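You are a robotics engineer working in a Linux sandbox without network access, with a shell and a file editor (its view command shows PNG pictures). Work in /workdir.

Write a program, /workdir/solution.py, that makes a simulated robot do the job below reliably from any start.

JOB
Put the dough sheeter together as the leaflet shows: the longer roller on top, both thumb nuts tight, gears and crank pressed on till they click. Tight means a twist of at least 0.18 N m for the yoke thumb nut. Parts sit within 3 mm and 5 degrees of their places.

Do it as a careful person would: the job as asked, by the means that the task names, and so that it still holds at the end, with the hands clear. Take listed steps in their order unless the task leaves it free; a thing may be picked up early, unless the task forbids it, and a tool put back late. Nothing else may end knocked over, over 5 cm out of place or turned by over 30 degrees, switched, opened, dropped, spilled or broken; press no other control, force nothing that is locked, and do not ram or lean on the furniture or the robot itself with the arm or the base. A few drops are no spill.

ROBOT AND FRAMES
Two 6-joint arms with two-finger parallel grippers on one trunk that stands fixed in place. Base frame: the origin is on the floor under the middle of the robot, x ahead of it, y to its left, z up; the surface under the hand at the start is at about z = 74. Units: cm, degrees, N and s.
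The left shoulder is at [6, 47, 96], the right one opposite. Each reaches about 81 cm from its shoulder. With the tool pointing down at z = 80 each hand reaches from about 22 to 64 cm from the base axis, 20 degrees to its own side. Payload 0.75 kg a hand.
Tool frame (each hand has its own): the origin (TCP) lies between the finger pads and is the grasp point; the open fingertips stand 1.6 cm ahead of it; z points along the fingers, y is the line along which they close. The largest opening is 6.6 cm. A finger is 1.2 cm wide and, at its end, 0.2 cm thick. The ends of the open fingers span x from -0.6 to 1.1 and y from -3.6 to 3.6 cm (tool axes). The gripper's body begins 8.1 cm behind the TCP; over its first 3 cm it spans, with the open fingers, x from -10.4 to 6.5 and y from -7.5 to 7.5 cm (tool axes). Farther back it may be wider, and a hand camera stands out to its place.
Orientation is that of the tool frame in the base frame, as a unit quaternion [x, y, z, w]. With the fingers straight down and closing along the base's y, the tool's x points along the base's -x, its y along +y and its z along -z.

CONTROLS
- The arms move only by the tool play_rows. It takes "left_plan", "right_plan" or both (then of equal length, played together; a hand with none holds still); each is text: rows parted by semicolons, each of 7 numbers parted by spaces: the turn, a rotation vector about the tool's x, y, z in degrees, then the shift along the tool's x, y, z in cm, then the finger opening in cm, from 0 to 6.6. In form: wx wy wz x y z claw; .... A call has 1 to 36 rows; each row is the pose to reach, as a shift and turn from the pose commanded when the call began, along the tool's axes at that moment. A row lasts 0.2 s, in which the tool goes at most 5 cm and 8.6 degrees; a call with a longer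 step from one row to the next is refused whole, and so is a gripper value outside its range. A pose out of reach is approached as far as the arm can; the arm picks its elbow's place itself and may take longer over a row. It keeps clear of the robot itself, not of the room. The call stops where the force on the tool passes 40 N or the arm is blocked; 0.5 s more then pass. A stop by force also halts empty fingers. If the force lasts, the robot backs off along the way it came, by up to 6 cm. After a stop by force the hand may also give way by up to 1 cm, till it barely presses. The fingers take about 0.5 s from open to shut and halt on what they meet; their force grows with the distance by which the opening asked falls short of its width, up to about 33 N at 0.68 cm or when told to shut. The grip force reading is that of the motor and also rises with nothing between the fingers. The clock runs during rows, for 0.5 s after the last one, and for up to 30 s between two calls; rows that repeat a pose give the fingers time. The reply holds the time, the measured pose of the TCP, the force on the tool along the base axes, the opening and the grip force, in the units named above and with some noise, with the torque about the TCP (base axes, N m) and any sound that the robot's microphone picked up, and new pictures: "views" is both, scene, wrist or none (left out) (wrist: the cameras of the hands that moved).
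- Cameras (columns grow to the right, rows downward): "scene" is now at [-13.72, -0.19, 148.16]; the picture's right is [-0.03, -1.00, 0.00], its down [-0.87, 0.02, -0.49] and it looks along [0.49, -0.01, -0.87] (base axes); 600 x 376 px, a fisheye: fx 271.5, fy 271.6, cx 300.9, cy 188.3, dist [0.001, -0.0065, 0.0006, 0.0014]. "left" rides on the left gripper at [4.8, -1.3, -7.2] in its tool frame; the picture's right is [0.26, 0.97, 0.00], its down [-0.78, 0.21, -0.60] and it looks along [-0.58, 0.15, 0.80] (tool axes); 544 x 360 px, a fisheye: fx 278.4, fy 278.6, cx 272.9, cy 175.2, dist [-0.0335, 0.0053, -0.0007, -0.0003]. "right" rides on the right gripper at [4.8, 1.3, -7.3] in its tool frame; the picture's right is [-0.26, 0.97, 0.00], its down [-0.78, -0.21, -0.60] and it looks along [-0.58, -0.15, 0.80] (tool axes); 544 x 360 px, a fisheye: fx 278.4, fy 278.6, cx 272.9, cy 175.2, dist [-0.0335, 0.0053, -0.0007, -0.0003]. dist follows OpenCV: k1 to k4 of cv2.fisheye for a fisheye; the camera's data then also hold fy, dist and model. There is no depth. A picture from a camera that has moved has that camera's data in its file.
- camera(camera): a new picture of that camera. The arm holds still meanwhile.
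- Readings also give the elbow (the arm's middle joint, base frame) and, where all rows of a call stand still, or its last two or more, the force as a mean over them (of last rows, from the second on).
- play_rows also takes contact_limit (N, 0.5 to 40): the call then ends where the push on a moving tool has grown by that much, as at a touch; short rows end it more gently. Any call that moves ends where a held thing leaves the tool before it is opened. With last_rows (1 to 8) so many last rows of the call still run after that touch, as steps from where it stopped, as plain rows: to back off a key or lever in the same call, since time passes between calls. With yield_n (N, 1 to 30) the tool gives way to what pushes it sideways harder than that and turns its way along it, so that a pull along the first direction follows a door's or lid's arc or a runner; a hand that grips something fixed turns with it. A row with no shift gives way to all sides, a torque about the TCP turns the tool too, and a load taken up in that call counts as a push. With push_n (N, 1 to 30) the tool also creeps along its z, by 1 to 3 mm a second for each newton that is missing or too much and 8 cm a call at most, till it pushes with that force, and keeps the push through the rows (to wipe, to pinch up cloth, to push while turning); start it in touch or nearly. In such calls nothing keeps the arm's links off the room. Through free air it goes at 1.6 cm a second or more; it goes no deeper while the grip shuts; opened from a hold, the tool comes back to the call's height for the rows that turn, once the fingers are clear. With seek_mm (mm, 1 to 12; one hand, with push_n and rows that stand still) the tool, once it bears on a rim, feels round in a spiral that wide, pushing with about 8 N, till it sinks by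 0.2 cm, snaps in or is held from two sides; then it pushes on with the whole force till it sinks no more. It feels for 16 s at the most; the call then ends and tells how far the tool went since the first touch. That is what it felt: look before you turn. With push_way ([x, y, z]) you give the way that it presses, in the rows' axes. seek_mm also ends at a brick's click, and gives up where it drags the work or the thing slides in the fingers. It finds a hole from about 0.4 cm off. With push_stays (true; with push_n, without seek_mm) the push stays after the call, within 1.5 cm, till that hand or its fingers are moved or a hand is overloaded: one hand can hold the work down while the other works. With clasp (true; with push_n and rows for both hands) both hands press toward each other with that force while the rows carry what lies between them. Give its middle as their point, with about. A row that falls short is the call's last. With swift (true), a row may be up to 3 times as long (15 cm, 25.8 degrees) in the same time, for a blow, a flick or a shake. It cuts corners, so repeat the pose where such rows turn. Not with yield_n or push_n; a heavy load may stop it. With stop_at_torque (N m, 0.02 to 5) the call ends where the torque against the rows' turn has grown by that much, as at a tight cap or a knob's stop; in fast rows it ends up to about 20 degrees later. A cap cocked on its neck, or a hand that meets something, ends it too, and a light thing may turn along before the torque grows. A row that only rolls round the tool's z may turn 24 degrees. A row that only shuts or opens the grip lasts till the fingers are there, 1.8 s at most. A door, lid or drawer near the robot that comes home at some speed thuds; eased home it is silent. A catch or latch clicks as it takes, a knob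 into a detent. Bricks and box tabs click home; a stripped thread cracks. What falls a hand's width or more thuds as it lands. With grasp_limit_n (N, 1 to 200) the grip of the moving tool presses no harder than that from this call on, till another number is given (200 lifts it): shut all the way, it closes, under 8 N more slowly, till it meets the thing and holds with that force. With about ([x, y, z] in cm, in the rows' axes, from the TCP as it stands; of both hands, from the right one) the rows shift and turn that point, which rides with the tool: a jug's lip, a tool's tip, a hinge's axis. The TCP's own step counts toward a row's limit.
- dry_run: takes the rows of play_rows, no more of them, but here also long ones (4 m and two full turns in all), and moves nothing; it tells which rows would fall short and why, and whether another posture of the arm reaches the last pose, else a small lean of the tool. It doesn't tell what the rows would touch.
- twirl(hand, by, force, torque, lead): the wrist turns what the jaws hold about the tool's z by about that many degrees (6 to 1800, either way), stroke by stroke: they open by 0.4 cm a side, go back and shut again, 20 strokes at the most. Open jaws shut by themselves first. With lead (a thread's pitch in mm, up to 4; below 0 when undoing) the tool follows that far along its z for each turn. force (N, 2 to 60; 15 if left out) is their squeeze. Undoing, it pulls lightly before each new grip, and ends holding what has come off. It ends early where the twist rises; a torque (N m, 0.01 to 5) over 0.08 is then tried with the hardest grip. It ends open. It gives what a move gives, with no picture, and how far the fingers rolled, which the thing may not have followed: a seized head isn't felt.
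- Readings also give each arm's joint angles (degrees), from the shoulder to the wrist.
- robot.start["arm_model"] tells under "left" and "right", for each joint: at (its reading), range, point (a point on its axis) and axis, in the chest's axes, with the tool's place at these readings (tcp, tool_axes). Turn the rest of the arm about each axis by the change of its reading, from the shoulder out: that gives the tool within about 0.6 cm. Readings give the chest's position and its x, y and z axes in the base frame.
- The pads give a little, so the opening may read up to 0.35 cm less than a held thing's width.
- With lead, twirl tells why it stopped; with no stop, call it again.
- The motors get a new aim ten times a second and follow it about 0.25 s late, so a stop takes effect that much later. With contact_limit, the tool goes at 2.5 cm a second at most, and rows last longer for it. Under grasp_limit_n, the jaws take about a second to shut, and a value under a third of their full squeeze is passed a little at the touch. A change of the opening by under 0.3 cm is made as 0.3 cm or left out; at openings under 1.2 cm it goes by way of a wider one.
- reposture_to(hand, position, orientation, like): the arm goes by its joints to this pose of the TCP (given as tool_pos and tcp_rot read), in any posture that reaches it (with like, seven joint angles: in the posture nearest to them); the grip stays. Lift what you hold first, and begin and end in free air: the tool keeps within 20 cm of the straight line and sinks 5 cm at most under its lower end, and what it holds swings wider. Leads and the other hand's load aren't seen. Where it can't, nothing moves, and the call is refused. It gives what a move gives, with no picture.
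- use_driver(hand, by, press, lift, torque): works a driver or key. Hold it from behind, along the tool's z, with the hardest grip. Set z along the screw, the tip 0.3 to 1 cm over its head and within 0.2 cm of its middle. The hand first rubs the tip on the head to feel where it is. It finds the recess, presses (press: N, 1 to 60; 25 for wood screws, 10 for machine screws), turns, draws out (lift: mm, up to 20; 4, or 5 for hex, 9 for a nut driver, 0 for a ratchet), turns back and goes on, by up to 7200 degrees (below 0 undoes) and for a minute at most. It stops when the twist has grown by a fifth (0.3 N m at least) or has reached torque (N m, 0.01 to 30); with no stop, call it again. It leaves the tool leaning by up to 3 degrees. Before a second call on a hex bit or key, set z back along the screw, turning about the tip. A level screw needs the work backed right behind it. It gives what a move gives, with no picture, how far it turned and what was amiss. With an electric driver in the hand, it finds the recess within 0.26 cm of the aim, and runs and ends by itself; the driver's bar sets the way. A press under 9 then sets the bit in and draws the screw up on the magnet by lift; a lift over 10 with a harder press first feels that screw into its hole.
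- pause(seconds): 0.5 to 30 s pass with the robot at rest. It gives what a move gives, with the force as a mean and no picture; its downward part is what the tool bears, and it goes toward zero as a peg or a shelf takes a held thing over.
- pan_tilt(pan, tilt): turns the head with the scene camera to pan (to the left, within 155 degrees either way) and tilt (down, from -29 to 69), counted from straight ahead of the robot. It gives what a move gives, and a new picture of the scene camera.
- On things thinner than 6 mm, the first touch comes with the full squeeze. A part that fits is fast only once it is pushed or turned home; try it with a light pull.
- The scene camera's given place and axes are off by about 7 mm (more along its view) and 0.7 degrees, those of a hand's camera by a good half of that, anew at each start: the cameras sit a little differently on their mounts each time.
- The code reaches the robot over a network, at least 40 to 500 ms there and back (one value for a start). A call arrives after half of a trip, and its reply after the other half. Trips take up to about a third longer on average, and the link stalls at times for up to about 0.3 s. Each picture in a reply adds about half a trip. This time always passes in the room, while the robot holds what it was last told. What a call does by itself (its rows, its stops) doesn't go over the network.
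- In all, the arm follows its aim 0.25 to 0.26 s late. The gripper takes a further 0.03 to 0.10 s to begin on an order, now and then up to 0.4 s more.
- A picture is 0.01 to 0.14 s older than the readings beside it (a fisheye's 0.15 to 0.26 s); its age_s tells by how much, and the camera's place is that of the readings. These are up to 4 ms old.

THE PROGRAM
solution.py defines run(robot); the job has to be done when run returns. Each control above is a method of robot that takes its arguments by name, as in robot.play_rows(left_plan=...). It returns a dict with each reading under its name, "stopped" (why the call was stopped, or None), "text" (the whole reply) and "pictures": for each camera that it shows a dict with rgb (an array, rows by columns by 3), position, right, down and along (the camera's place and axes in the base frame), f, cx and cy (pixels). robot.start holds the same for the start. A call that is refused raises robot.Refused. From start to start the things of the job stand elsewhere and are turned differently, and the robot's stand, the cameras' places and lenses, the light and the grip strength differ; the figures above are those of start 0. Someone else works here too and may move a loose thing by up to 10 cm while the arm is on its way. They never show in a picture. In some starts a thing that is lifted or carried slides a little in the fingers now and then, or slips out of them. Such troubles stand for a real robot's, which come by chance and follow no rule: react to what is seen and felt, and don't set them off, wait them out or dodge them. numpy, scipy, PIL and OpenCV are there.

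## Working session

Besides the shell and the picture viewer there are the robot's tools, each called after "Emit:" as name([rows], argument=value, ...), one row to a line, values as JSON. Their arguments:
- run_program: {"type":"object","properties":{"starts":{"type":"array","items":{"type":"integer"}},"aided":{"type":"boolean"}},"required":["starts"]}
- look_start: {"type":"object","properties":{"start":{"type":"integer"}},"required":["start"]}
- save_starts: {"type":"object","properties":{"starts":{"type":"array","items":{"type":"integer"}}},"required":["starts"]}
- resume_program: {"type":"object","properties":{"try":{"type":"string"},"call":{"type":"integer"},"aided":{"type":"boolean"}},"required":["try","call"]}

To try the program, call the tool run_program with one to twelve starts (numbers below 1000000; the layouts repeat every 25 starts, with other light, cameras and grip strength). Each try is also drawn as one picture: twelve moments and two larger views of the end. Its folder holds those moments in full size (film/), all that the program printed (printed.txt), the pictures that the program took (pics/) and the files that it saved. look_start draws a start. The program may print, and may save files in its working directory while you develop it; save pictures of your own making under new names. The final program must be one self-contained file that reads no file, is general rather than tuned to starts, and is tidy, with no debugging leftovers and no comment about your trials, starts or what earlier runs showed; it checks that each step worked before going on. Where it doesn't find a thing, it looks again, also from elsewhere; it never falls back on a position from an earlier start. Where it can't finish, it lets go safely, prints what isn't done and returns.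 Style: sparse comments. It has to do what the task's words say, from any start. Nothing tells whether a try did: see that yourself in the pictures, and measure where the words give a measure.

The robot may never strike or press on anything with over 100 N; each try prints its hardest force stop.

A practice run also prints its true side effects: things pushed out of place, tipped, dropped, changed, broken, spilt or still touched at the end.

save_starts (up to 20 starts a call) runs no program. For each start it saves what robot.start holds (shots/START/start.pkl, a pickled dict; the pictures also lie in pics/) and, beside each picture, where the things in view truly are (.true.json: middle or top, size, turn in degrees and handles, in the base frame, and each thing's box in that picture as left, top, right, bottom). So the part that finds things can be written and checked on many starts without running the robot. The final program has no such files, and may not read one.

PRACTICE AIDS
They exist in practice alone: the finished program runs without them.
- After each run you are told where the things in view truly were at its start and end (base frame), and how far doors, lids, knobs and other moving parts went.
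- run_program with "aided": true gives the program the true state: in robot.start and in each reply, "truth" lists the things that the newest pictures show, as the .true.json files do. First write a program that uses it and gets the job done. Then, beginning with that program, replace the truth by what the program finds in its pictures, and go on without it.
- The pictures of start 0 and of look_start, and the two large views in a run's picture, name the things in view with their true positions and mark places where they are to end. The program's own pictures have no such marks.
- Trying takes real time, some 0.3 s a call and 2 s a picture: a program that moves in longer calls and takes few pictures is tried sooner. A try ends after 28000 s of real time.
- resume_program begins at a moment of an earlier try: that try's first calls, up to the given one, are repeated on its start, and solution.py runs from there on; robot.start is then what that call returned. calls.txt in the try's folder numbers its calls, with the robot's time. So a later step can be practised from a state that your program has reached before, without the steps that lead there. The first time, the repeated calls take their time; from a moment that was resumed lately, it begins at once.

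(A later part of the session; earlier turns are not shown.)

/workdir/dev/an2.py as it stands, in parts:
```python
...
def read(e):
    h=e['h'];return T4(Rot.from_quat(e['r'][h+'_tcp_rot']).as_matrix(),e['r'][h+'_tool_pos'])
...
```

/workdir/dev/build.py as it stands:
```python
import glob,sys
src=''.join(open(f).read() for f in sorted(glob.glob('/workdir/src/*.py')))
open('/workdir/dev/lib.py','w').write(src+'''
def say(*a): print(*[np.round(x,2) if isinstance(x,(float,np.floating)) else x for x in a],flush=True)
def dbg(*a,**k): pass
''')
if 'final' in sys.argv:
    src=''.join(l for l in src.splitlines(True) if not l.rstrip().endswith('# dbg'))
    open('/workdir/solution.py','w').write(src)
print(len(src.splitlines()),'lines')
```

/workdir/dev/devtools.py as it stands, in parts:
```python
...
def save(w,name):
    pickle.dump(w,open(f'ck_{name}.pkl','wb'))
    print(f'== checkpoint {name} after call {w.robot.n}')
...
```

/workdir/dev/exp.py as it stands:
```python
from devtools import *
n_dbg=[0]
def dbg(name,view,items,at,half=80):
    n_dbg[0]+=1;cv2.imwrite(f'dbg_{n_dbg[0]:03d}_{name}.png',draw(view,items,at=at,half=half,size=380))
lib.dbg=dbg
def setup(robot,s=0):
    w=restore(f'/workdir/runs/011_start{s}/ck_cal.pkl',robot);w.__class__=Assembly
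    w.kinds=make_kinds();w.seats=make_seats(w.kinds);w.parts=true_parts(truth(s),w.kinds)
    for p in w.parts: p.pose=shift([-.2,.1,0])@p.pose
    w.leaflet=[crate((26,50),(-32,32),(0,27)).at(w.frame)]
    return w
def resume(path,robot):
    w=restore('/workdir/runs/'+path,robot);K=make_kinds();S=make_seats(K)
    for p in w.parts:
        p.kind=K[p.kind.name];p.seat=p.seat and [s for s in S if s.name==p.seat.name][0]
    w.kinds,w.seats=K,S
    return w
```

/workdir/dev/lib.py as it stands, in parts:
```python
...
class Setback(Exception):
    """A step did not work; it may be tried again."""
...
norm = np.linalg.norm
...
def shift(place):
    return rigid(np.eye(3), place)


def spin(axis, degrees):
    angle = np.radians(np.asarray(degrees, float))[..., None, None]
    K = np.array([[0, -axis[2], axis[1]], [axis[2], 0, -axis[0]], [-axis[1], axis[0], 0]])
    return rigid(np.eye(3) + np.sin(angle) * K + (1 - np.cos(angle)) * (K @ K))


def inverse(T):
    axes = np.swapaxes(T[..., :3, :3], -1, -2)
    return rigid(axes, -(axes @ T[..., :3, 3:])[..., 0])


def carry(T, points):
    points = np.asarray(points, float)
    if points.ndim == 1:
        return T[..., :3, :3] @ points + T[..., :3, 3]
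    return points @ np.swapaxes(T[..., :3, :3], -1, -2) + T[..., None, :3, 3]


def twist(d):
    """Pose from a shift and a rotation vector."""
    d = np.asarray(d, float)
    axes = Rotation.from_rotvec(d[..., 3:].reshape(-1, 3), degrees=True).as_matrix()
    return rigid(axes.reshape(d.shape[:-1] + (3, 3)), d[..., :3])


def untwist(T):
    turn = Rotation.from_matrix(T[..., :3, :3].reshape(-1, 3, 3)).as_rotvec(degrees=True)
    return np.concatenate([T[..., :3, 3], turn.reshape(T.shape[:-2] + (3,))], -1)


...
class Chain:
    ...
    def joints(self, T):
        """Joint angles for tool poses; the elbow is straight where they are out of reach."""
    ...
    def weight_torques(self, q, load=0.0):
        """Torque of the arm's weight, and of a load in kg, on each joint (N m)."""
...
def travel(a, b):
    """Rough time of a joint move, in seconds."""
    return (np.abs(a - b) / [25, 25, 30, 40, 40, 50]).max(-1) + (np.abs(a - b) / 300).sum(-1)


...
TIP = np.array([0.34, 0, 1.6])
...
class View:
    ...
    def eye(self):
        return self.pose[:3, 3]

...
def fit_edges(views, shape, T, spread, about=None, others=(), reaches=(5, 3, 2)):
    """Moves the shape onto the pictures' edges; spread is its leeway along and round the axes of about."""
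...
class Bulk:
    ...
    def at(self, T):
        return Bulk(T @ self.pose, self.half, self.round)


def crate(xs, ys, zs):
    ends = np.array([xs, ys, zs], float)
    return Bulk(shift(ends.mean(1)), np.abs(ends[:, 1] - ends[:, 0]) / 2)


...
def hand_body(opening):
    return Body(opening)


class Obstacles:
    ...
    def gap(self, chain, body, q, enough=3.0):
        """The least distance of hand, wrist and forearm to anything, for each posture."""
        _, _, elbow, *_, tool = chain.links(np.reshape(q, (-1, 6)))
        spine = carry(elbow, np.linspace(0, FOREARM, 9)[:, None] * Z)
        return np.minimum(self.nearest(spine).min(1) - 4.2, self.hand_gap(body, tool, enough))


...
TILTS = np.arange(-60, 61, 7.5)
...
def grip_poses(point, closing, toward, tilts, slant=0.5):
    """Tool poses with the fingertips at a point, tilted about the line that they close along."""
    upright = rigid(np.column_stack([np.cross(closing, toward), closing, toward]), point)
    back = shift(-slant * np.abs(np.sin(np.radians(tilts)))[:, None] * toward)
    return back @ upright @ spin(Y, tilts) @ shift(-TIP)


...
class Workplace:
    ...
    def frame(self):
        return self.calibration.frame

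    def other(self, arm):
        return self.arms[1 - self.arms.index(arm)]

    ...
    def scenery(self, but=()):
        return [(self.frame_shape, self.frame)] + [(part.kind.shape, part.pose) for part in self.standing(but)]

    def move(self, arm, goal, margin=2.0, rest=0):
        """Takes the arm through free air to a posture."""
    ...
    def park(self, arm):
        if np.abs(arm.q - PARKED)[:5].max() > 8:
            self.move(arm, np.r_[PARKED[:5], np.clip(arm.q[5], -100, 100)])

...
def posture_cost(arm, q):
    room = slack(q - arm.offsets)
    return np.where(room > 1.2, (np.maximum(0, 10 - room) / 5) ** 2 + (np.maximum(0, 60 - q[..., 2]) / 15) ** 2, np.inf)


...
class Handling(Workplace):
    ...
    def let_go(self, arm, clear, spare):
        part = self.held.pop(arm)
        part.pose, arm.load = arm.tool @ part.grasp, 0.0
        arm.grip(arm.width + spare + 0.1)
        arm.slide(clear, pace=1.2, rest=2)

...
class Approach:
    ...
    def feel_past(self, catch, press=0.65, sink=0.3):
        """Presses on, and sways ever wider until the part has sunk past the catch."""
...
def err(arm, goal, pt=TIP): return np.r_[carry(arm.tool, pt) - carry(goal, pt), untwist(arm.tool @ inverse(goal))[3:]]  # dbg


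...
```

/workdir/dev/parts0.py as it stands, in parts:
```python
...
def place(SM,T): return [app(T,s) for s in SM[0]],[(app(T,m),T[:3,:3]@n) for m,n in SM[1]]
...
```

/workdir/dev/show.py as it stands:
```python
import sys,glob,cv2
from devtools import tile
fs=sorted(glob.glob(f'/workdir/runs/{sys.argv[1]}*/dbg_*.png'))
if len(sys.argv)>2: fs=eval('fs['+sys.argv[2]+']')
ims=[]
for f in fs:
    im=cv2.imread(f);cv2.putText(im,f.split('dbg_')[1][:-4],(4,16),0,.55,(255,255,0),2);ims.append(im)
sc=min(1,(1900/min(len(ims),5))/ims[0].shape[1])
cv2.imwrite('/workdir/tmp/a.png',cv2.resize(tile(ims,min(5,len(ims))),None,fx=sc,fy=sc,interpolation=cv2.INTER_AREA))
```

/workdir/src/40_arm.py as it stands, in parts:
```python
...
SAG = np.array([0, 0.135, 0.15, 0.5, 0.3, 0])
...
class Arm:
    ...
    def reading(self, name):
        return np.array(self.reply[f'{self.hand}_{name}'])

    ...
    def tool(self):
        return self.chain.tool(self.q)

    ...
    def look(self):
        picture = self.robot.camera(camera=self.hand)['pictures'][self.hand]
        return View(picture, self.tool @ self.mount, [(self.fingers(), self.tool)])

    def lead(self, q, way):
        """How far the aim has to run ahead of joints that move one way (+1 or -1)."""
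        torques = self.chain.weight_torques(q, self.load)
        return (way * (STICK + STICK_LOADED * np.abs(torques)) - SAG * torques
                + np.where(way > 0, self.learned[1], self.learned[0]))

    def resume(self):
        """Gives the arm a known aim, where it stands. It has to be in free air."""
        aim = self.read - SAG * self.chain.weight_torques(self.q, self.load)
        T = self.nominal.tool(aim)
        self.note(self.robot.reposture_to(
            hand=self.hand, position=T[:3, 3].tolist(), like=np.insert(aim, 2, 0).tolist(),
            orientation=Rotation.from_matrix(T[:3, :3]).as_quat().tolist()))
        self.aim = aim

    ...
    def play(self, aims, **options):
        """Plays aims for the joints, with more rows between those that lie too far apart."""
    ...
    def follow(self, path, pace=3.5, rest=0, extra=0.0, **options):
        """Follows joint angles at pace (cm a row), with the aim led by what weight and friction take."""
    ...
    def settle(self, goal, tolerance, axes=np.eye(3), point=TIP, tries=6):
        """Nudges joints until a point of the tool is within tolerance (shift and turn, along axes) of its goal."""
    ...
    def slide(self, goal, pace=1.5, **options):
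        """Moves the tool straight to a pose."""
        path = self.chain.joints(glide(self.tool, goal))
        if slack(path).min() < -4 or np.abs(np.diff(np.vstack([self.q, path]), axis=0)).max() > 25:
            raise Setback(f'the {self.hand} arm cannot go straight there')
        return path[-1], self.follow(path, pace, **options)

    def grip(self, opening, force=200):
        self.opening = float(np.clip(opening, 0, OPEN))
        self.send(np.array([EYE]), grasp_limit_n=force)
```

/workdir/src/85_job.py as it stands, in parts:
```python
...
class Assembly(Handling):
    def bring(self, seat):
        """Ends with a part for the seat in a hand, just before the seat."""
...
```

View /workdir/tmp/a.png

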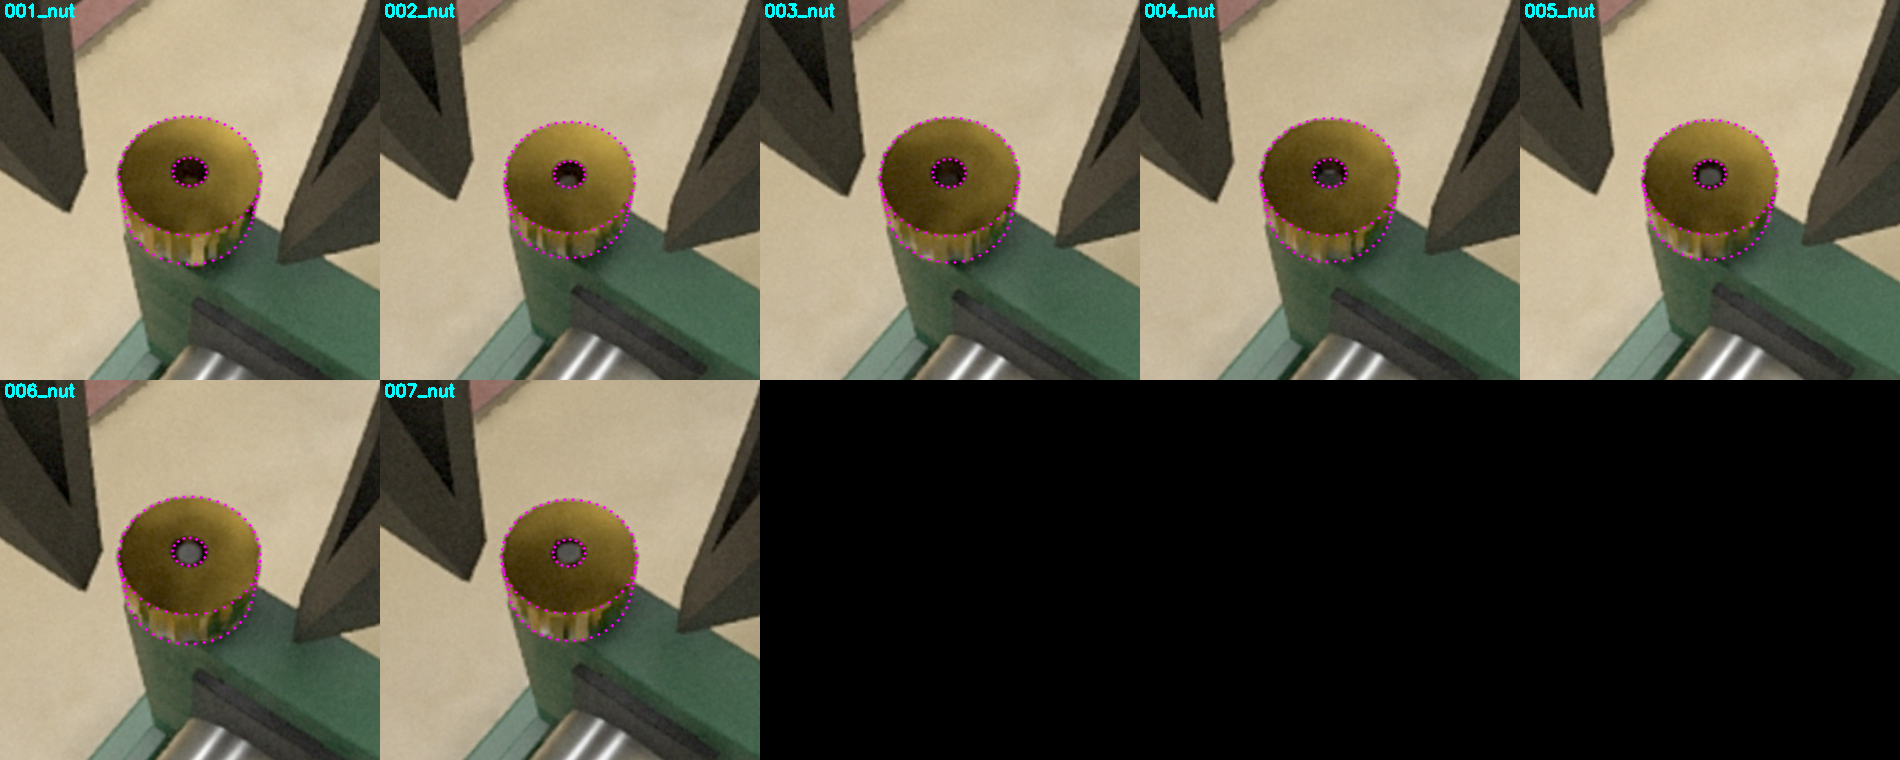

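```bash
cd /workdir
cat > src/82_nuts.py <<'E'


# ---------------------------------------------------------------- turning a nut

NUT_OPENING = 4.2
THREAD, PITCH = 0.6, 0.1
TIGHT = 0.27


@dataclass
class Stroke:
    """Tool poses round a stud, clockwise from above, for a nut that is right down."""
    arm: Arm
    tools: np.ndarray
    degrees: float
    upright: bool
    cost: float


def best_stroke(place, nut, home):
    """The arm and tilt that turn the nut fastest. An upright tool only has to roll."""
    obstacles, body, step = place.obstacles(but=[nut]), hand_body(NUT_OPENING), 4
    strokes = []
    for arm, tilt in itertools.product(place.arms, TILTS):
        tools = home @ spin(Z, -np.arange(0, 720, step)) @ grip_poses(0.6 * Z, X, -Z, np.array([tilt]), 0.3)
        q, above = arm.chain.joints(tools), arm.chain.joints(shift(3 * Z) @ tools)
        good = np.maximum(posture_cost(arm, q), posture_cost(arm, above)) < 5
        good[1:] &= np.abs(np.diff(q, axis=0)).max(1) < 4 * step
        good[good] = obstacles.gap(arm.chain, body, q[good], 0.3) > 0.15 if good.any() else []
        runs = [list(run) for ok, run in itertools.groupby(range(len(good)), good.__getitem__) if ok]
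        run = max(runs, key=len, default=[])[:81 if tilt == 0 else 36]
        if len(run) > 5:
            degrees = step * (len(run) - 1)
            seconds = 5 + 2 * (degrees / 110 if tilt == 0 else travel(q[run][1:], q[run][:-1]).sum())
            strokes.append(Stroke(arm, tools[run], degrees, tilt == 0, seconds / degrees))
    if not strokes:
        raise Setback('no hand can turn the thumb nut')
    return min(strokes, key=lambda stroke: stroke.cost)


class Turning:
    """A hand at a nut. The fingertips stay well above the yoke, since the arm sinks a little as it turns."""

    def __init__(self, stroke):
        self.stroke, self.arm, self.tools, self.rolls = stroke, stroke.arm, stroke.tools, False

    def line_up(self, height, rolls):
        self.rolls = rolls and self.stroke.upright
        self.tools = shift(0.7 * np.clip(height, 0, THREAD) * Z) @ self.stroke.tools @ shift(self.rolls * TIP[0] * X)
        if norm((self.arm.tool - self.tools[0])[:3, 3]) > 0.8:
            self.arm.slide(self.tools[0], pace=1.2)
        self.arm.settle(self.tools[0], [0.14, 0.14, 0.13, 1.2, 1.2, 8], tries=3)
        say('  at', err(self.arm, self.tools[0]))  # dbg

    def angle(self):
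        turn = untwist(self.arm.tool @ inverse(self.tools[len(self.tools) // 2]))[5]
        return self.stroke.degrees * (len(self.tools) // 2) / (len(self.tools) - 1) - turn

    def sweep(self, degrees, speed, torque):
        """Turns to an angle of the stroke, at speed degrees a row. Tells whether something resisted."""
        arm, now = self.arm, self.angle()
        try:
            if self.rolls:
                easy = np.r_[arm.slack_aim()[:5], arm.aim[5]]
                arm.play([easy, easy + arm.side * (degrees - now) * np.eye(6)[5]], stop_at_torque=torque)
            else:
                path, steps = arm.chain.joints(self.tools), np.linspace(now, degrees, int(abs(degrees - now) / 4) + 2)[1:]
                path = [np.interp(steps, np.linspace(0, self.stroke.degrees, len(path)), q) for q in path.T]
                arm.follow(np.column_stack(path), min(speed, 7.5) / 2.1, stop_at_torque=torque)
        except Stopped as stop:
            say('  ', stop)  # dbg
            return str(stop)
        return ''

    def turn(self, height, firm):
        """One stroke and the way back. Returns how far the fingers turned, and what ended it."""
        self.line_up(height, rolls=not firm)
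        self.arm.grip(0, 200 if firm else 12)
        if self.arm.width < 2:
            self.arm.grip(NUT_OPENING)
            raise Setback('the fingers missed the thumb nut')
        start = self.angle()
        ended = self.sweep(min(60, self.stroke.degrees), 2, TIGHT) if firm else self.sweep(self.stroke.degrees, 23, 0.1)
        turned = self.angle() - start
        say('  turned', turned, self.arm.width, self.arm.reading('ft_torque'), self.arm.reading('wrist_force'), self.arm.reply['t'])  # dbg
        self.arm.grip(NUT_OPENING)
        if ended:
            self.arm.slide(shift(0.5 * Z) @ self.tools[int(np.clip(self.angle() / self.stroke.degrees, 0, 1) * (len(self.tools) - 1))])
        if self.sweep(0, 23, 0.25):
            raise Setback('the fingers caught beside the thumb nut')
        return turned, ended
E
python - <<'E'
p='/workdir/src/40_arm.py';s=open(p).read()
s=s.replace('''    def resume(self):
        """Gives the arm a known aim, where it stands. It has to be in free air."""
        aim = self.read - SAG * self.chain.weight_torques(self.q, self.load)
''','''    def slack_aim(self):
        """The aim that leaves the arm where it stands, with no pull on its friction."""
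        return self.read + (self.lead(self.q, np.ones(6)) + self.lead(self.q, -np.ones(6))) / 2

    def resume(self):
        """Gives the arm a known aim, where it stands. It has to be in free air."""
        aim = self.slack_aim()
''')
open(p,'w').write(s)
p='/workdir/src/85_job.py';s=open(p).read()
s+='''
    def nut_height(self, nut, arm):
        """How far the nut stands above its seat."""
        view, home = arm.look(), self.frame @ nut.seat.pose
        fit = fit_edges([view], nut.kind.shape, nut.pose, [0.03, 0.03, 0.5, 0.5, 0.5, 0], None, self.scenery([nut]), (6, 4, 3, 2))
        dbg('nut', view, [(nut.kind.shape, fit.pose)], nut.centre, 100)  # dbg
        height = carry(fit.pose, nut.kind.shape.centre)[2] - carry(home, nut.kind.shape.centre)[2]
        say('  nut', height, fit.quality)  # dbg
        return height

    def tighten(self, nut):
        home = self.frame @ nut.seat.pose
        turning = Turning(best_stroke(self, nut, home))
        arm, above = turning.arm, shift(3 * Z) @ turning.tools[0]
        say('tighten', arm.hand, arm.tool[:3, 2], turning.stroke.degrees)  # dbg
        self.park(self.other(arm))
        arm.opening = NUT_OPENING
        self.move(arm, arm.chain.joints(above), rest=2)
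        height, firm, held_fast = self.nut_height(nut, arm), False, 0
        for _ in range(int(8 + 9 * 360 / turning.stroke.degrees)):
            turned, ended = turning.turn(height, firm)
            height -= PITCH * turned / 360
            nut.pose = shift(max(height, 0) * Z) @ home
            held_fast = held_fast + 1 if firm and 'torque' in ended else 0
            if held_fast >= 2 and turned < 25:
                break
            firm = bool(ended) or (firm and turned < 50)
        arm.slide(above, rest=2)
        return held_fast >= 2 and self.nut_height(nut, arm) < 0.3
'''
open(p,'w').write(s)
E
python dev/build.py; cat > solution.py <<'E'
import sys; sys.path.insert(0,'/workdir/dev')
from exp import *
def extra(arm): return arm.reply['text'].split('head pan')[1].split('\n')[1:]
def run(robot):
    w=resume('019_start0/ck_at.pkl',robot)
    nut=[p for p in w.parts if p.seat is w.seats[10]][0]
    w.arms[0].grip(4.2);w.arms[0].slide(shift(3*Z)@w.arms[0].tool)
    say(w.tighten(nut))
    a=w.bring(w.seats[11]);arm=a.arm;nut=a.part
    a.line_up(1.6);a.feel_past(a.seat.catches[0],.75)
    w.let_go(arm,a.tool(4),.8);nut.seat=a.seat;nut.pose=shift(.6*Z)@w.frame@a.seat.pose
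    save(w,'nut2')
    lib.TILTS=np.array([-22.5,22.5]);say(w.tighten(nut));lib.TILTS=np.arange(-60,61,7.5)
    save(w,'s11')
    a=w.bring(w.seats[12]);arm=a.arm;say('z',arm.tool[:3,2],arm.tool[:3,1])
    a.line_up(2.4);w.approach=a;save(w,'gear')
    a.feel_past(a.seat.catches[0])
    for d in (.8,.3,-.1,-.4,-.7,-1,-1.3,-1.6):
        arm.slide(a.tool(d),pace=.3,rest=2);say(d,a.offset,arm.reading('mean force'),extra(arm))
        if 'click' in arm.reply['text']: say(arm.reply.keys());break
E
```

```text
1792 lines
```

Emit:
resume_program(try="019_start0", call=279)

```text
start 0: the program crashed; ended at 948 s after 132 calls; force stops 1, the hardest at 40 N; side effects: none; picture: runs/022_start0/film.png
truly, at the start (base frame, cm): brass bottom bearing middle [28.8, 24.3, 74.7], turned 95.0 degrees; brass bottom bearing middle [27.6, 18.6, 74.7], turned 106.0 degrees; white middle bearing middle [52.1, 2.7, 75.9], turned 28.0 degrees; white middle bearing middle [23.3, -0.6, 75.9], turned 21.0 degrees; black top bearing middle [27.5, 10.7, 75.7], turned 163.0 degrees; black top bearing middle [61.3, 7.8, 75.7], turned -173.0 degrees; lower sheeter roller middle [42.8, 20.7, 76.6], turned 13.0 degrees; upper sheeter roller middle [50.5, 21.7, 76.6], turned -167.0 degrees; green sheeter yoke middle [50.6, -28.2, 74.5], turned -100.0 degrees; green sheeter yoke middle [37.8, -38.2, 74.5], turned -52.0 degrees; yoke thumb nut middle [66.1, -27.7, 74.6], turned -149.0 degrees; yoke thumb nut middle [43.8, -21.2, 74.6], turned 88.0 degrees; white sheeter gear middle [49.5, -54.8, 75.1], turned -161.0 degrees; red sheeter gear middle [32.7, -28.1, 75.1], turned 70.0 degrees; sheeter crank middle [57.7, -8.6, 75.0], turned 36.0 degrees; roller rest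 middle [46.4, 22.5, 74.7], turned -77.0 degrees
truly, at the end (base frame, cm): brass bottom bearing middle [40.0, -12.4, 80.9], turned 90.0 degrees; white middle bearing middle [40.0, -12.5, 83.5], turned 90.0 degrees; black top bearing middle [40.0, 2.3, 87.0], turned -90.0 degrees; black top bearing middle [40.0, -12.4, 87.0], turned 90.0 degrees; lower sheeter roller middle [40.0, -6.1, 81.6], turned 0.0 degrees; upper sheeter roller middle [40.0, -6.9, 85.3], turned -180.0 degrees; green sheeter yoke middle [40.0, -12.4, 89.3], turned 90.0 degrees; green sheeter yoke middle [40.0, 2.4, 89.3], turned 90.0 degrees; yoke thumb nut middle [37.3, 2.4, 90.4], turned 59.0 degrees; white sheeter gear middle [49.5, -54.8, 75.1], turned -161.0 degrees; red sheeter gear middle [32.7, -28.1, 75.1], turned 70.0 degrees; sheeter crank middle [57.7, -8.6, 75.0], turned 36.0 degrees; roller rest middle [46.4, 22.5, 74.7], turned -77.0 degrees; dough sheeter leaflet middle [75.4, 3.5, 87.3], turned -86.0 degrees
left hand): the held thing left the tool; the commanded pose is now the measured one
  turned 184.26 0.0 [-0.05 -0.04 -0.02] [ 0.4  0.7 -0.8] 770.8
  at [ 0.04 -0.06  0.25 -0.46 -0.3   0.3 ]
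  turned 57.21 2.41 [0.14 0.04 0.41] [-4.   4.2 -5.6] 790.0
  at [ 0.07  0.06  0.09  0.23 -0.16  0.48]
  turned 318.66 2.52 [-0.01 -0.04  0.13] [ 4.3 -6.7 -6.4] 804.9
  at [-0.15  0.19 -0.26  0.64  0.55  0.42]
   the left arm stopped: stopped in row 15 (left hand): the held thing left the tool; the commanded pose is now the measured one
  turned 280.23 1.29 [-0.09  0.07  0.01] [ 3.  -3.6  2.8] 820.7
  at [ 0.04  0.06  0.22 -0.1  -0.28 -0.15]
   the left arm stopped: stopped in row 31 (left hand): the held thing left the tool; the commanded pose is now the measured one
  turned 53.73 0.0 [-0.01 -0.01  0.  ] [-0.9  0.7 -0.2] 844.0
  at [ 0.    0.09 -0.05  0.55  0.02 -0.29]
  turned 56.95 2.41 [-0.06 -0.11  0.36] [-4.5  5.5 -6.2] 863.5
  at [ 0.02 -0.12  0.2  -0.22 -0.04 -0.1 ]
   the left arm stopped: stopped in row 8 (left hand): the torque grew by the amount asked; the commanded pose is now the measured one
  turned 133.69 1.36 [ 0.07  0.05 -0.01] [-2.   3.2  0.8] 877.3
  at [-0.03  0.01 -0.02  0.02  0.04  0.19]
   the left arm stopped: stopped in row 11 (left hand): the torque grew by the amount asked; the commanded pose is now the measured one
  turned 17.36 2.38 [-0.06  0.13 -0.01] [ 0.  -0.1  0.4] 891.9
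  at [-0.02 -0.01 -0.13  0.09  0.1   0.19]
  turned 56.45 2.41 [0.05 0.02 0.48] [-4.   3.9 -6.6] 909.2
  at [ 0.07 -0.18  0.22 -0.43 -0.41  0.15]
   the left arm stopped: stopped in row 6 (left hand): the held thing left the tool; the commanded pose is now the measured one
  turned 101.11 1.39 [0.09 0.03 0.01] [-0.8  1.9  2.1] 922.5
  at [-0.09  0.11  0.12  0.04  0.29 -0.02]
  turned 57.53 2.41 [-0.12  0.    0.48] [-5.8  4.6 -6. ] 942.0
False
Traceback (most recent call last):
  File "solution.py", line 9, in run
    a=w.bring(w.seats[11]);arm=a.arm;nut=a.part
  File "/workdir/dev/lib.py", line 1739, in bring
    say(seat.name, 'cost', cost, first.arm.hand, 'direct' if second.site.seat else 'relay', 't', first.arm.reply['t'], 'call', self.robot.n)  # dbg
                                 ^^^^^^^^^
AttributeError: 'NoneType' object has no attribute 'arm'
```

```bash
cd /workdir; head -24 runs/022_start0/printed.txt | cut -c1-150; grep -E "^---|left_tool_pos|left_width|left_ft|left_wrist|stopped|sound" runs/022_start0/replies.txt | cut -c1-200 | awk '/^---/{printf "\n%s", substr($0,1,8); next}{sub(/left_[a-z_ ]*:/,""); printf " |%s",$0}' | grep -B6 -A3 "passed its"
```

```text
tighten left [-0.    0.01 -1.  ] 320
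  nut 0.72 0.68
  at [ 0.01 -0.06  0.12 -0.19 -0.12  0.15]
  turned 319.5 2.55 [-0.06 -0.01  0.04] [-1.8  1.  -7.2] 682.8
  at [ 0.04 -0.03 -0.12 -0.15 -0.08 -0.64]
  turned 319.74 2.45 [-0.08 -0.03  0.04] [-5.3  6.1  0.1] 695.2
  at [-0.01  0.13 -0.06  0.51 -0.23 -0.91]
  turned 319.27 2.41 [0.14 0.03 0.06] [ 3.1 -5.6  4.8] 707.3
  at [-0.04 -0.08 -0.11 -0.01 -0.25 -0.45]
  turned 319.26 2.45 [-0.01 -0.03  0.04] [-1.7  2.3 -4.3] 719.7
  at [ 0.08 -0.07  0.12 -0.02 -0.4  -0.42]
  turned 319.01 2.41 [-0.01 -0.06  0.07] [-2.6  4.9 -2. ] 731.6
  at [ 0.05  0.11 -0.15  0.12  0.11  0.44]
  turned 319.42 2.45 [-0.12 -0.09  0.04] [-2.9  3.2  0.9] 746.5
  at [ 0.06 -0.03  0.02 -0.07 -0.15 -0.5 ]
  turned 317.52 1.84 [-0.25 -0.25  0.24] [ 10.2 -12.8  -1.6] 758.9
  at [ 0.05  0.05  0.06  0.16 -0.   -0.14]
   the left arm stopped: stopped in row 10 (left hand): the held thing left the tool; the commanded pose is now the measured one
  turned 184.26 0.0 [-0.05 -0.04 -0.02] [ 0.4  0.7 -0.8] 770.8
  at [ 0.04 -0.06  0.25 -0.46 -0.3   0.3 ]
  turned 57.21 2.41 [0.14 0.04 0.41] [-4.   4.2 -5.6] 790.0
  at [ 0.07  0.06  0.09  0.23 -0.16  0.48]
  turned 318.66 2.52 [-0.01 -0.04  0.13] [ 4.3 -6.7 -6.4] 804.9
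  at [-0.15  0.19 -0.26  0.64  0.55  0.42]
--- 317  | [37.38, 2.2, 92.41] | [1.7, -3.7, 1.3] | [-0.08, -0.08, 0.05] | 4.22
--- 318  | [37.4, 2.2, 92.55] | [-2.2, 2.5, -0.4] | [-0.07, -0.09, -0.01] | 4.22
--- 319  | [37.26, 2.34, 92.09] | [3.8, -4.6, 1.1] | [0.08, 0.04, -0.01] | 4.22
--- 320  | [37.22, 2.39, 92.29] | [-2.2, 3.7, -2.1] | [-0.07, -0.09, 0.02] | 4.22
--- 321  | [37.18, 2.29, 92.31] | [1.0, -1.9, -0.2] | [0.05, 0.0, 0.0] | 2.48
--- 322  | [35.49, 2.85, 92.45] | [0.4, 0.7, -0.8] | [-0.05, -0.04, -0.02] | 0.0 |stopped in row 10 (left hand): the held thing left the tool; the commanded pose is now the measured one
--- 323  | [34.08, 2.35, 92.51] | [-0.4, -1.7, -0.2] | [0.16, 0.01, 0.01] | 2.52 |stopped in row 1 (left hand): the force on the tool passed its limit at 40 N (the readings are from after the stop); the commanded pose is now the measured one
--- 324  | [37.56, 2.66, 93.33] | [-1.7, 4.3, -1.3] | [-0.01, 0.17, 0.02] | 4.22
--- 325  | [37.47, 2.4, 93.78] | [4.0, -7.3, 0.5] | [0.1, 0.01, -0.02] | 4.22
--- 326  | [37.07, 2.55, 93.33] | [2.4, -3.4, -0.5] | [-0.1, -0.06, 0.01] | 4.22
```

```bash
cd /workdir; python - <<'E'
p='/workdir/src/82_nuts.py';s=open(p).read()
i=s.index('NUT_OPENING = 4.2')
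s=s[:i]+'''NUT_OPENING = 4.2
THREAD, PITCH = 0.6, 0.1
TIGHT = 0.28
STROKE_STEP = 4


def best_stroke(place, nut, home):
    """The arm that turns the nut fastest, and its tool poses round the stud, clockwise from above.

    The fingertips stay well above the yoke, since the arm sinks a little as it turns.
    """
    obstacles, body = place.obstacles(but=[nut]), hand_body(NUT_OPENING)
    strokes = []
    for arm, tilt in itertools.product(place.arms, TILTS):
        tools = home @ spin(Z, -np.arange(0, 720, STROKE_STEP)) @ grip_poses(0.55 * Z, X, -Z, np.array([tilt]), 0.3)
        q, above = arm.chain.joints(tools), arm.chain.joints(shift(3 * Z) @ tools)
        good = np.maximum(posture_cost(arm, q), posture_cost(arm, above)) < 5
        good[1:] &= np.abs(np.diff(q, axis=0)).max(1) < 4 * STROKE_STEP
        good[good] = obstacles.gap(arm.chain, body, q[good], 0.3) > 0.15 if good.any() else []
        runs = [list(run) for ok, run in itertools.groupby(range(len(good)), good.__getitem__) if ok]
        run = max(runs, key=len, default=[])[:81 if tilt == 0 else 36]
        if len(run) > 10:
            seconds = 5 + 2 * travel(q[run][1:], q[run][:-1]).sum()
            strokes.append((seconds / len(run), arm, tools[run]))
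    if not strokes:
        raise Setback('no hand can turn the thumb nut')
    return min(strokes, key=lambda stroke: stroke[0])[1:]


class Turning:
    """A hand at a nut. Angles count along its stroke."""

    def __init__(self, arm, lowest):
        self.arm, self.lowest, self.tools = arm, lowest, lowest
        self.angles = STROKE_STEP * np.arange(len(lowest))

    def angle(self):
        middle = len(self.tools) // 2
        return self.angles[middle] - untwist(self.arm.tool @ inverse(self.tools[middle]))[5]

    def sweep(self, angle, speed, **options):
        """Turns at speed degrees a row. Tells whether something resisted."""
        steps = np.linspace(self.angle(), angle, int(abs(angle - self.angle()) / STROKE_STEP) + 2)[1:]
        path = np.column_stack([np.interp(steps, self.angles, q) for q in self.arm.chain.joints(self.tools).T])
        try:
            self.arm.follow(path, speed / 2.1, **options)
        except Stopped as stop:
            say('  ', stop)  # dbg
            return True
        return False

    def grip(self, height):
        arm = self.arm
        self.tools = shift(0.7 * np.clip(height, 0, THREAD) * Z) @ self.lowest
        if norm((arm.tool - self.tools[0])[:3, 3]) > 0.8:
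            arm.slide(self.tools[0], pace=1.2)
        arm.settle(self.tools[0], [0.16, 0.16, 0.14, 1.2, 1.2, 8], tries=3)
        say('  at', err(arm, self.tools[0]))  # dbg
        arm.grip(0)

    def release(self):
        """Opens and goes back; fingers that have slipped off the nut rise first."""
        arm = self.arm
        if arm.width < 2.2:
            arm.slide(shift(1.5 * Z) @ arm.tool)
            self.tools = shift(1.5 * Z) @ self.lowest
        arm.grip(NUT_OPENING)
        if self.sweep(0, 8, stop_at_torque=0.2):
            arm.slide(shift(1.5 * Z) @ arm.tool)

    def run_down(self, height):
        """One stroke. Returns how far it turned, and whether the nut resisted."""
        self.grip(height)
        resisted = self.arm.width > 2.2 and self.sweep(self.angles[-1], 6.5, stop_at_torque=0.1)
        turned = self.angle()
        say('  turned', turned, self.arm.width, self.arm.reading('ft_torque'), self.arm.reading('wrist_force'), err(self.arm, self.tools[0])[:3], self.arm.reply['t'])  # dbg
        self.release()
        return turned, resisted

    def twist_home(self):
        """Turns on in small steps, and tells whether the nut took the full twist."""
        self.grip(0)
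        twists = []
        for angle in np.arange(6, 37, 6):
            if self.arm.width < 2.2 or self.sweep(angle, 2) or min(twists[-2:], default=0) > TIGHT:
                break
            twists.append(self.arm.reading('ft_torque')[2])
            say('  twist', angle, self.angle(), self.arm.reading('ft_torque'), self.arm.reading('wrist_force'), self.arm.width)  # dbg
        self.release()
        return max(twists, default=0) > TIGHT
'''
open(p,'w').write(s)
p='/workdir/src/85_job.py';s=open(p).read()
i=s.index('    def tighten')
s=s[:i]+'''    def tighten(self, nut):
        home = self.frame @ nut.seat.pose
        turning = Turning(*best_stroke(self, nut, home))
        arm, above = turning.arm, shift(3 * Z) @ turning.tools[0]
        say('tighten', arm.hand, above[:3, 2], turning.angles[-1])  # dbg
        self.park(self.other(arm))
        arm.opening = NUT_OPENING
        self.move(arm, arm.chain.joints(above), rest=2)
        height, tight = self.nut_height(nut, arm), False
        for _ in range(int(4 + 8 * 360 / turning.angles[-1])):
            turned, resisted = turning.run_down(height)
            height -= PITCH * turned / 360
            nut.pose = shift(max(height, 0) * Z) @ home
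            tight = resisted and turning.twist_home()
            if tight:
                break
        arm.slide(above, rest=2)
        return tight and self.nut_height(nut, arm) < 0.3
'''
open(p,'w').write(s)
p='/workdir/dev/exp.py';s=open(p).read()
s=s.replace("    w.kinds,w.seats=K,S\n","    w.kinds,w.seats=K,S\n    if 'start0' in path: w.leaflet=[crate((-9,10),(-21.5,21.5),(0,27)).at(shift([75.4,3.5,74])@spin(Z,4))]\n")
open(p,'w').write(s)
E
python dev/build.py; sed -i 's/^    say(w.tighten(nut))$/    say(w.tighten(nut));save(w,"s10")/' solution.py
```

```text
1794 lines
```

Emit:
resume_program(try="019_start0", call=279)

```text
start 0: the program crashed; ended at 1269 s after 217 calls; force stops 0; side effects: none; picture: runs/023_start0/film.png
truly, at the start (base frame, cm): brass bottom bearing middle [28.8, 24.3, 74.7], turned 95.0 degrees; brass bottom bearing middle [27.6, 18.6, 74.7], turned 106.0 degrees; white middle bearing middle [52.1, 2.7, 75.9], turned 28.0 degrees; white middle bearing middle [23.3, -0.6, 75.9], turned 21.0 degrees; black top bearing middle [27.5, 10.7, 75.7], turned 163.0 degrees; black top bearing middle [61.3, 7.8, 75.7], turned -173.0 degrees; lower sheeter roller middle [42.8, 20.7, 76.6], turned 13.0 degrees; upper sheeter roller middle [50.5, 21.7, 76.6], turned -167.0 degrees; green sheeter yoke middle [50.6, -28.2, 74.5], turned -100.0 degrees; green sheeter yoke middle [37.8, -38.2, 74.5], turned -52.0 degrees; yoke thumb nut middle [66.1, -27.7, 74.6], turned -149.0 degrees; yoke thumb nut middle [43.8, -21.2, 74.6], turned 88.0 degrees; white sheeter gear middle [49.5, -54.8, 75.1], turned -161.0 degrees; red sheeter gear middle [32.7, -28.1, 75.1], turned 70.0 degrees; sheeter crank middle [57.7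, -8.6, 75.0], turned 36.0 degrees; roller rest middle [46.4, 22.5, 74.7], turned -77.0 degrees
truly, at the end (base frame, cm): black top bearing middle [40.0, 2.3, 87.0], turned -90.0 degrees; black top bearing middle [40.0, -12.4, 87.0], turned 90.0 degrees; lower sheeter roller middle [40.0, -6.1, 81.6], turned 0.0 degrees; upper sheeter roller middle [40.0, -6.9, 85.3], turned -180.0 degrees; green sheeter yoke middle [40.0, -12.4, 89.3], turned 90.0 degrees; green sheeter yoke middle [40.0, 2.4, 89.3], turned 90.0 degrees; yoke thumb nut middle [37.3, -12.4, 90.4], turned 136.0 degrees; yoke thumb nut middle [37.3, 2.4, 90.4], turned 62.0 degrees; white sheeter gear middle [51.0, -54.8, 75.1], turned -163.0 degrees; red sheeter gear middle [32.7, -28.1, 75.1], turned 70.0 degrees; sheeter crank middle [57.7, -8.6, 75.0], turned 36.0 degrees
-0.   -0.02 -0.11] 1106.0
  at [-0.03 -0.04 -0.14  0.02 -0.04 -0.18]
  turned 140.13 2.48 [0.01 0.11 0.02] [ 4.8  5.2 -0.6] [-0.03 -0.06 -0.13] 1123.2
  at [-0.02 -0.05 -0.1   0.25  0.09 -0.16]
  turned 140.05 2.48 [0.07 0.05 0.04] [ 4.9  4.5 -0.6] [-0.01 -0.01 -0.11] 1140.4
  at [-0.04 -0.03 -0.13  0.11 -0.03 -0.09]
  turned 140.48 2.41 [0.07 0.06 0.03] [ 3.2  3.4 -0.2] [-0.01 -0.03 -0.1 ] 1157.7
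  at [-0.06 -0.07 -0.12  0.05  0.   -0.48]
  turned 140.63 2.38 [0.03 0.3  0.05] [ 4.8  4.5 -1. ] [-0.01 -0.02 -0.11] 1172.9
  at [-0.11 -0.05 -0.11  0.12  0.27 -0.06]
  turned 140.17 2.38 [0.12 0.03 0.02] [ 4.6  6.5 -0.8] [ 0.02  0.06 -0.13] 1188.4
  at [-0.04 -0.05 -0.13 -0.02  0.22 -0.26]
  turned 139.57 2.41 [-0.13  0.09  0.06] [ 4.   3.4 -0.8] [-0.01 -0.02 -0.14] 1202.9
  at [-0.02 -0.05 -0.12 -0.05  0.34 -0.1 ]
  turned 139.78 2.41 [-0.03  0.04  0.07] [ 4.4  3.3 -1. ] [-0.01 -0.07 -0.16] 1216.9
  at [-0.03 -0.05 -0.11 -0.03  0.24 -0.4 ]
   the right arm stopped: stopped in row 12 (right hand): the torque grew by the amount asked; the commanded pose is now the measured one
  turned 49.21 2.45 [ 0.11 -0.07 -0.16] [-2.6 -1.3 -2.9] [-0.06 -0.02 -0.13] 1228.0
  at [-0.09  0.09  0.09  0.12  0.23  1.67]
  twist 6 3.99 [-0.09  0.03  0.19] [ 4.4  4.1 -9.3] 2.38
  twist 12 8.68 [ 0.05 -0.11  0.36] [  2.7   1.9 -11.2] 2.38
  twist 18 14.85 [-0.15 -0.02  0.42] [ 7.8  6.6 -5.5] 2.41
  nut 0.07 0.72
True
== checkpoint s11 after call 487
white gear cost 0.0 right direct t 1251.5 call 487
  refit [-0.32 -0.12  0.  ] [-0.    0.01 -0.72] q 0.63
  at part [ 1.75  0.46  1.11  0.81 -2.48  0.71] open 4.46
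  width 0.0 of 2.06 z [ 0.03  0.01 -1.  ] [-2.2 -0.3 16.5]
  lifted 0.0 [ 1.2 -0.4 -3.2] [ 1.3   0.4   0.5   1.03 -1.28  0.99]
Traceback (most recent call last):
  File "solution.py", line 15, in run
    a=w.bring(w.seats[12]);arm=a.arm;say('z',arm.tool[:3,2],arm.tool[:3,1])
  File "/workdir/dev/lib.py", line 1743, in bring
    self.take(part, first)
    ~~~~~~~~~^^^^^^^^^^^^^
  File "/workdir/dev/lib.py", line 1544, in take
    self.check_hold(arm, arm.look())
    ~~~~~~~~~~~~~~~^^^^^^^^^^^^^^^^^
  File "/workdir/dev/lib.py", line 1551, in check_hold
    raise Setback(f'the {part.kind.name} is not in the fingers')
lib.Setback: the white gear is not in the fingers
```

```bash
cd /workdir; grep -vE "^  at \[" runs/023_start0/printed.txt | head -42 | cut -c1-170; grep -E "^---|right_tool_pos|right_width|right_wrist|right_joint|stopped|sound" runs/023_start0/replies.txt | cut -c1-200 | awk '/^---/{printf "\n%s", substr($0,1,8); next}{sub(/right_[a-z_ ]*:/,""); printf " |%s",$0}' | tail -10; cd dev; python show.py 023 '-5:'
```

```text
tighten left [ 0.  0. -1.] 320
  nut 0.72 0.69
  turned 319.94 2.48 [-0.16  0.03  0.03] [ 2.2 -4.2 -2.8] [ 0.04 -0.01  0.03] 689.4
  turned 319.77 2.45 [-0.08  0.09  0.03] [ 3.7 -5.4  0.7] [-0.02  0.02  0.07] 717.5
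  turned 319.91 2.38 [-0.09 -0.03  0.03] [ 0.3 -2.  -0.2] [-0.04  0.05 -0.19] 744.8
  turned 319.85 2.38 [-0.03  0.06  0.02] [ 3.8 -6.3  0. ] [ 0.03  0.01 -0.14] 770.0
   the left arm stopped: stopped in row 8 (left hand): the torque grew by the amount asked; the commanded pose is now the measured one
  turned 27.63 2.41 [0.08 0.09 0.  ] [ 0.7 -3.   3.8] [ 0.01  0.02 -0.14] 785.5
  twist 6 5.53 [-0.05 -0.03  0.05] [-3.   3.7 -9.6] 2.48
  twist 12 11.4 [-0.02 -0.19  0.07] [-2.8  4.5 -8.8] 2.48
  twist 18 17.37 [-0.03  0.07  0.03] [ -3.3   4.7 -10.7] 2.48
  twist 24 23.9 [0.21 0.27 0.  ] [ 0.4 -0.5  1. ] 2.48
  twist 30 29.49 [ 0.01 -0.03  0.07] [ -1.6   2.9 -11. ] 2.48
  twist 36 35.32 [0.06 0.03 0.07] [ -1.3   2.  -11.1] 2.48
  turned 319.38 2.48 [-0.01  0.12  0.02] [ 6.6 -9.7 -6. ] [ 0.14 -0.05  0.08] 827.9
   the left arm stopped: stopped in row 4 (left hand): the torque grew by the amount asked; the commanded pose is now the measured one
  turned 4.59 2.48 [-0.02  0.24  0.  ] [ 0.4 -1.1  1.2] [-0.02  0.05  0.03] 847.4
  twist 6 5.7 [-0.08 -0.06  0.04] [-4.4  7.  -9. ] 2.48
  twist 12 11.4 [ 0.08 -0.09  0.02] [-5.6  7.7 -4.2] 2.45
  twist 18 17.38 [0.16 0.2  0.04] [-3.8  5.2 -4.5] 2.45
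  twist 24 23.34 [0.01 0.15 0.06] [-3.8  5.7 -8.7] 2.45
  twist 30 29.4 [ 0.09 -0.11  0.01] [-4.8  9.  -5.9] 2.45
  twist 36 35.55 [0.18 0.03 0.04] [-2.6  3.  -6.2] 2.45
  turned 319.47 2.45 [0.03 0.03 0.01] [ 3.3 -4.3 -6.1] [-0.06  0.03 -0.02] 887.6
   the left arm stopped: stopped in row 3 (left hand): the torque grew by the amount asked; the commanded pose is now the measured one
  turned 162.36 2.41 [-0.02  0.04  0.  ] [-1.   0.2 -0.3] [-0.02  0.02 -0.01] 915.3
  twist 6 5.34 [-0.13  0.02  0.11] [ -3.4   4.5 -10.2] 2.45
  twist 12 11.53 [0.11 0.02 0.08] [-0.7  0.2 -3.5] 2.41
  twist 18 15.82 [-0.09 -0.12  0.31] [-3.8  3.5 -7. ] 2.41
  twist 24 21.63 [-0.07 -0.08  0.34] [-3.8  4.6 -8.8] 2.45
  nut 0.06 0.69
True
== checkpoint s10 after call 388
right thumb nut cost 0.56 right direct t 649.6 call 388
  refit [-0.16 -0.15 -0.  ] [ 0.01 -0.02 -0.11] q 0.71
  at part [ 0.11  0.04  0.   -0.2  -0.46 -0.13] open 4.9
  width 2.48 of 2.5 z [ 0.38  0.1  -0.92] [-5.4 -1.5  1.6]
  lifted 2.48 [ 5.9  2.  -2.8] [-0.19 -0.08 -0.46 -0.41  0.17  0.12]
  hold  [-0.    0.   -0.01  0.03  0.02 -0.05] q 0.72 | loose [ 0.03  0.01 -0.07  0.16  0.52 -0.09] 0.73
  hold  [ 0.01  0.   -0.01  0.03 -0.05 -0.03] q 0.71 | loose [ 0.02  0.   -0.04  0.16 -0.2  -0.02] 0.71
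  frame [-0.02 -0.03  0.01  0.04 -0.02  0.04] q 0.72 62.52
  lined up [-0.06 -0.05  1.46 -0.07 -0.03 -0.21]
--- 487 
--- 488  | [50.67, -53.9, 82.75] | [4.7, -0.8, -0.7] | 4.45 | [-8.3, 28.7, 0.0, 95.3, -1.4, 54.1, -135.0]
--- 489 
--- 490  | [50.67, -53.87, 77.86] | [-2.7, 2.1, 18.2] | 4.49 | [-8.2, 34.0, 0.0, 97.1, -1.6, 46.3, -133.8]
--- 491  | [50.89, -53.85, 77.89] | [2.6, 1.6, 14.3] | 4.45 | [-8.3, 34.1, 0.0, 96.9, -1.1, 46.2, -134.0]
--- 492  | [50.94, -53.89, 77.9] | [4.4, 1.9, 14.2] | 4.42 | [-8.4, 34.1, 0.0, 96.9, -1.0, 45.9, -134.3]
--- 493  | [50.96, -54.0, 77.94] | [5.2, 4.3, 16.1] | 4.39 | [-8.5, 33.7, 0.0, 97.6, -1.0, 44.8, -134.5]
--- 494  | [50.23, -55.28, 77.83] | [-2.2, -0.3, 16.5] | 0.0 | [-10.1, 33.5, 0.0, 98.3, -1.8, 45.0, -134.7]
--- 495  | [50.53, -54.13, 82.82] | [1.2, -0.4, -3.2] | 0.0 | [-8.7, 28.1, 0.0, 96.2, -1.2, 53.0, -134.7]
--- 496 
```

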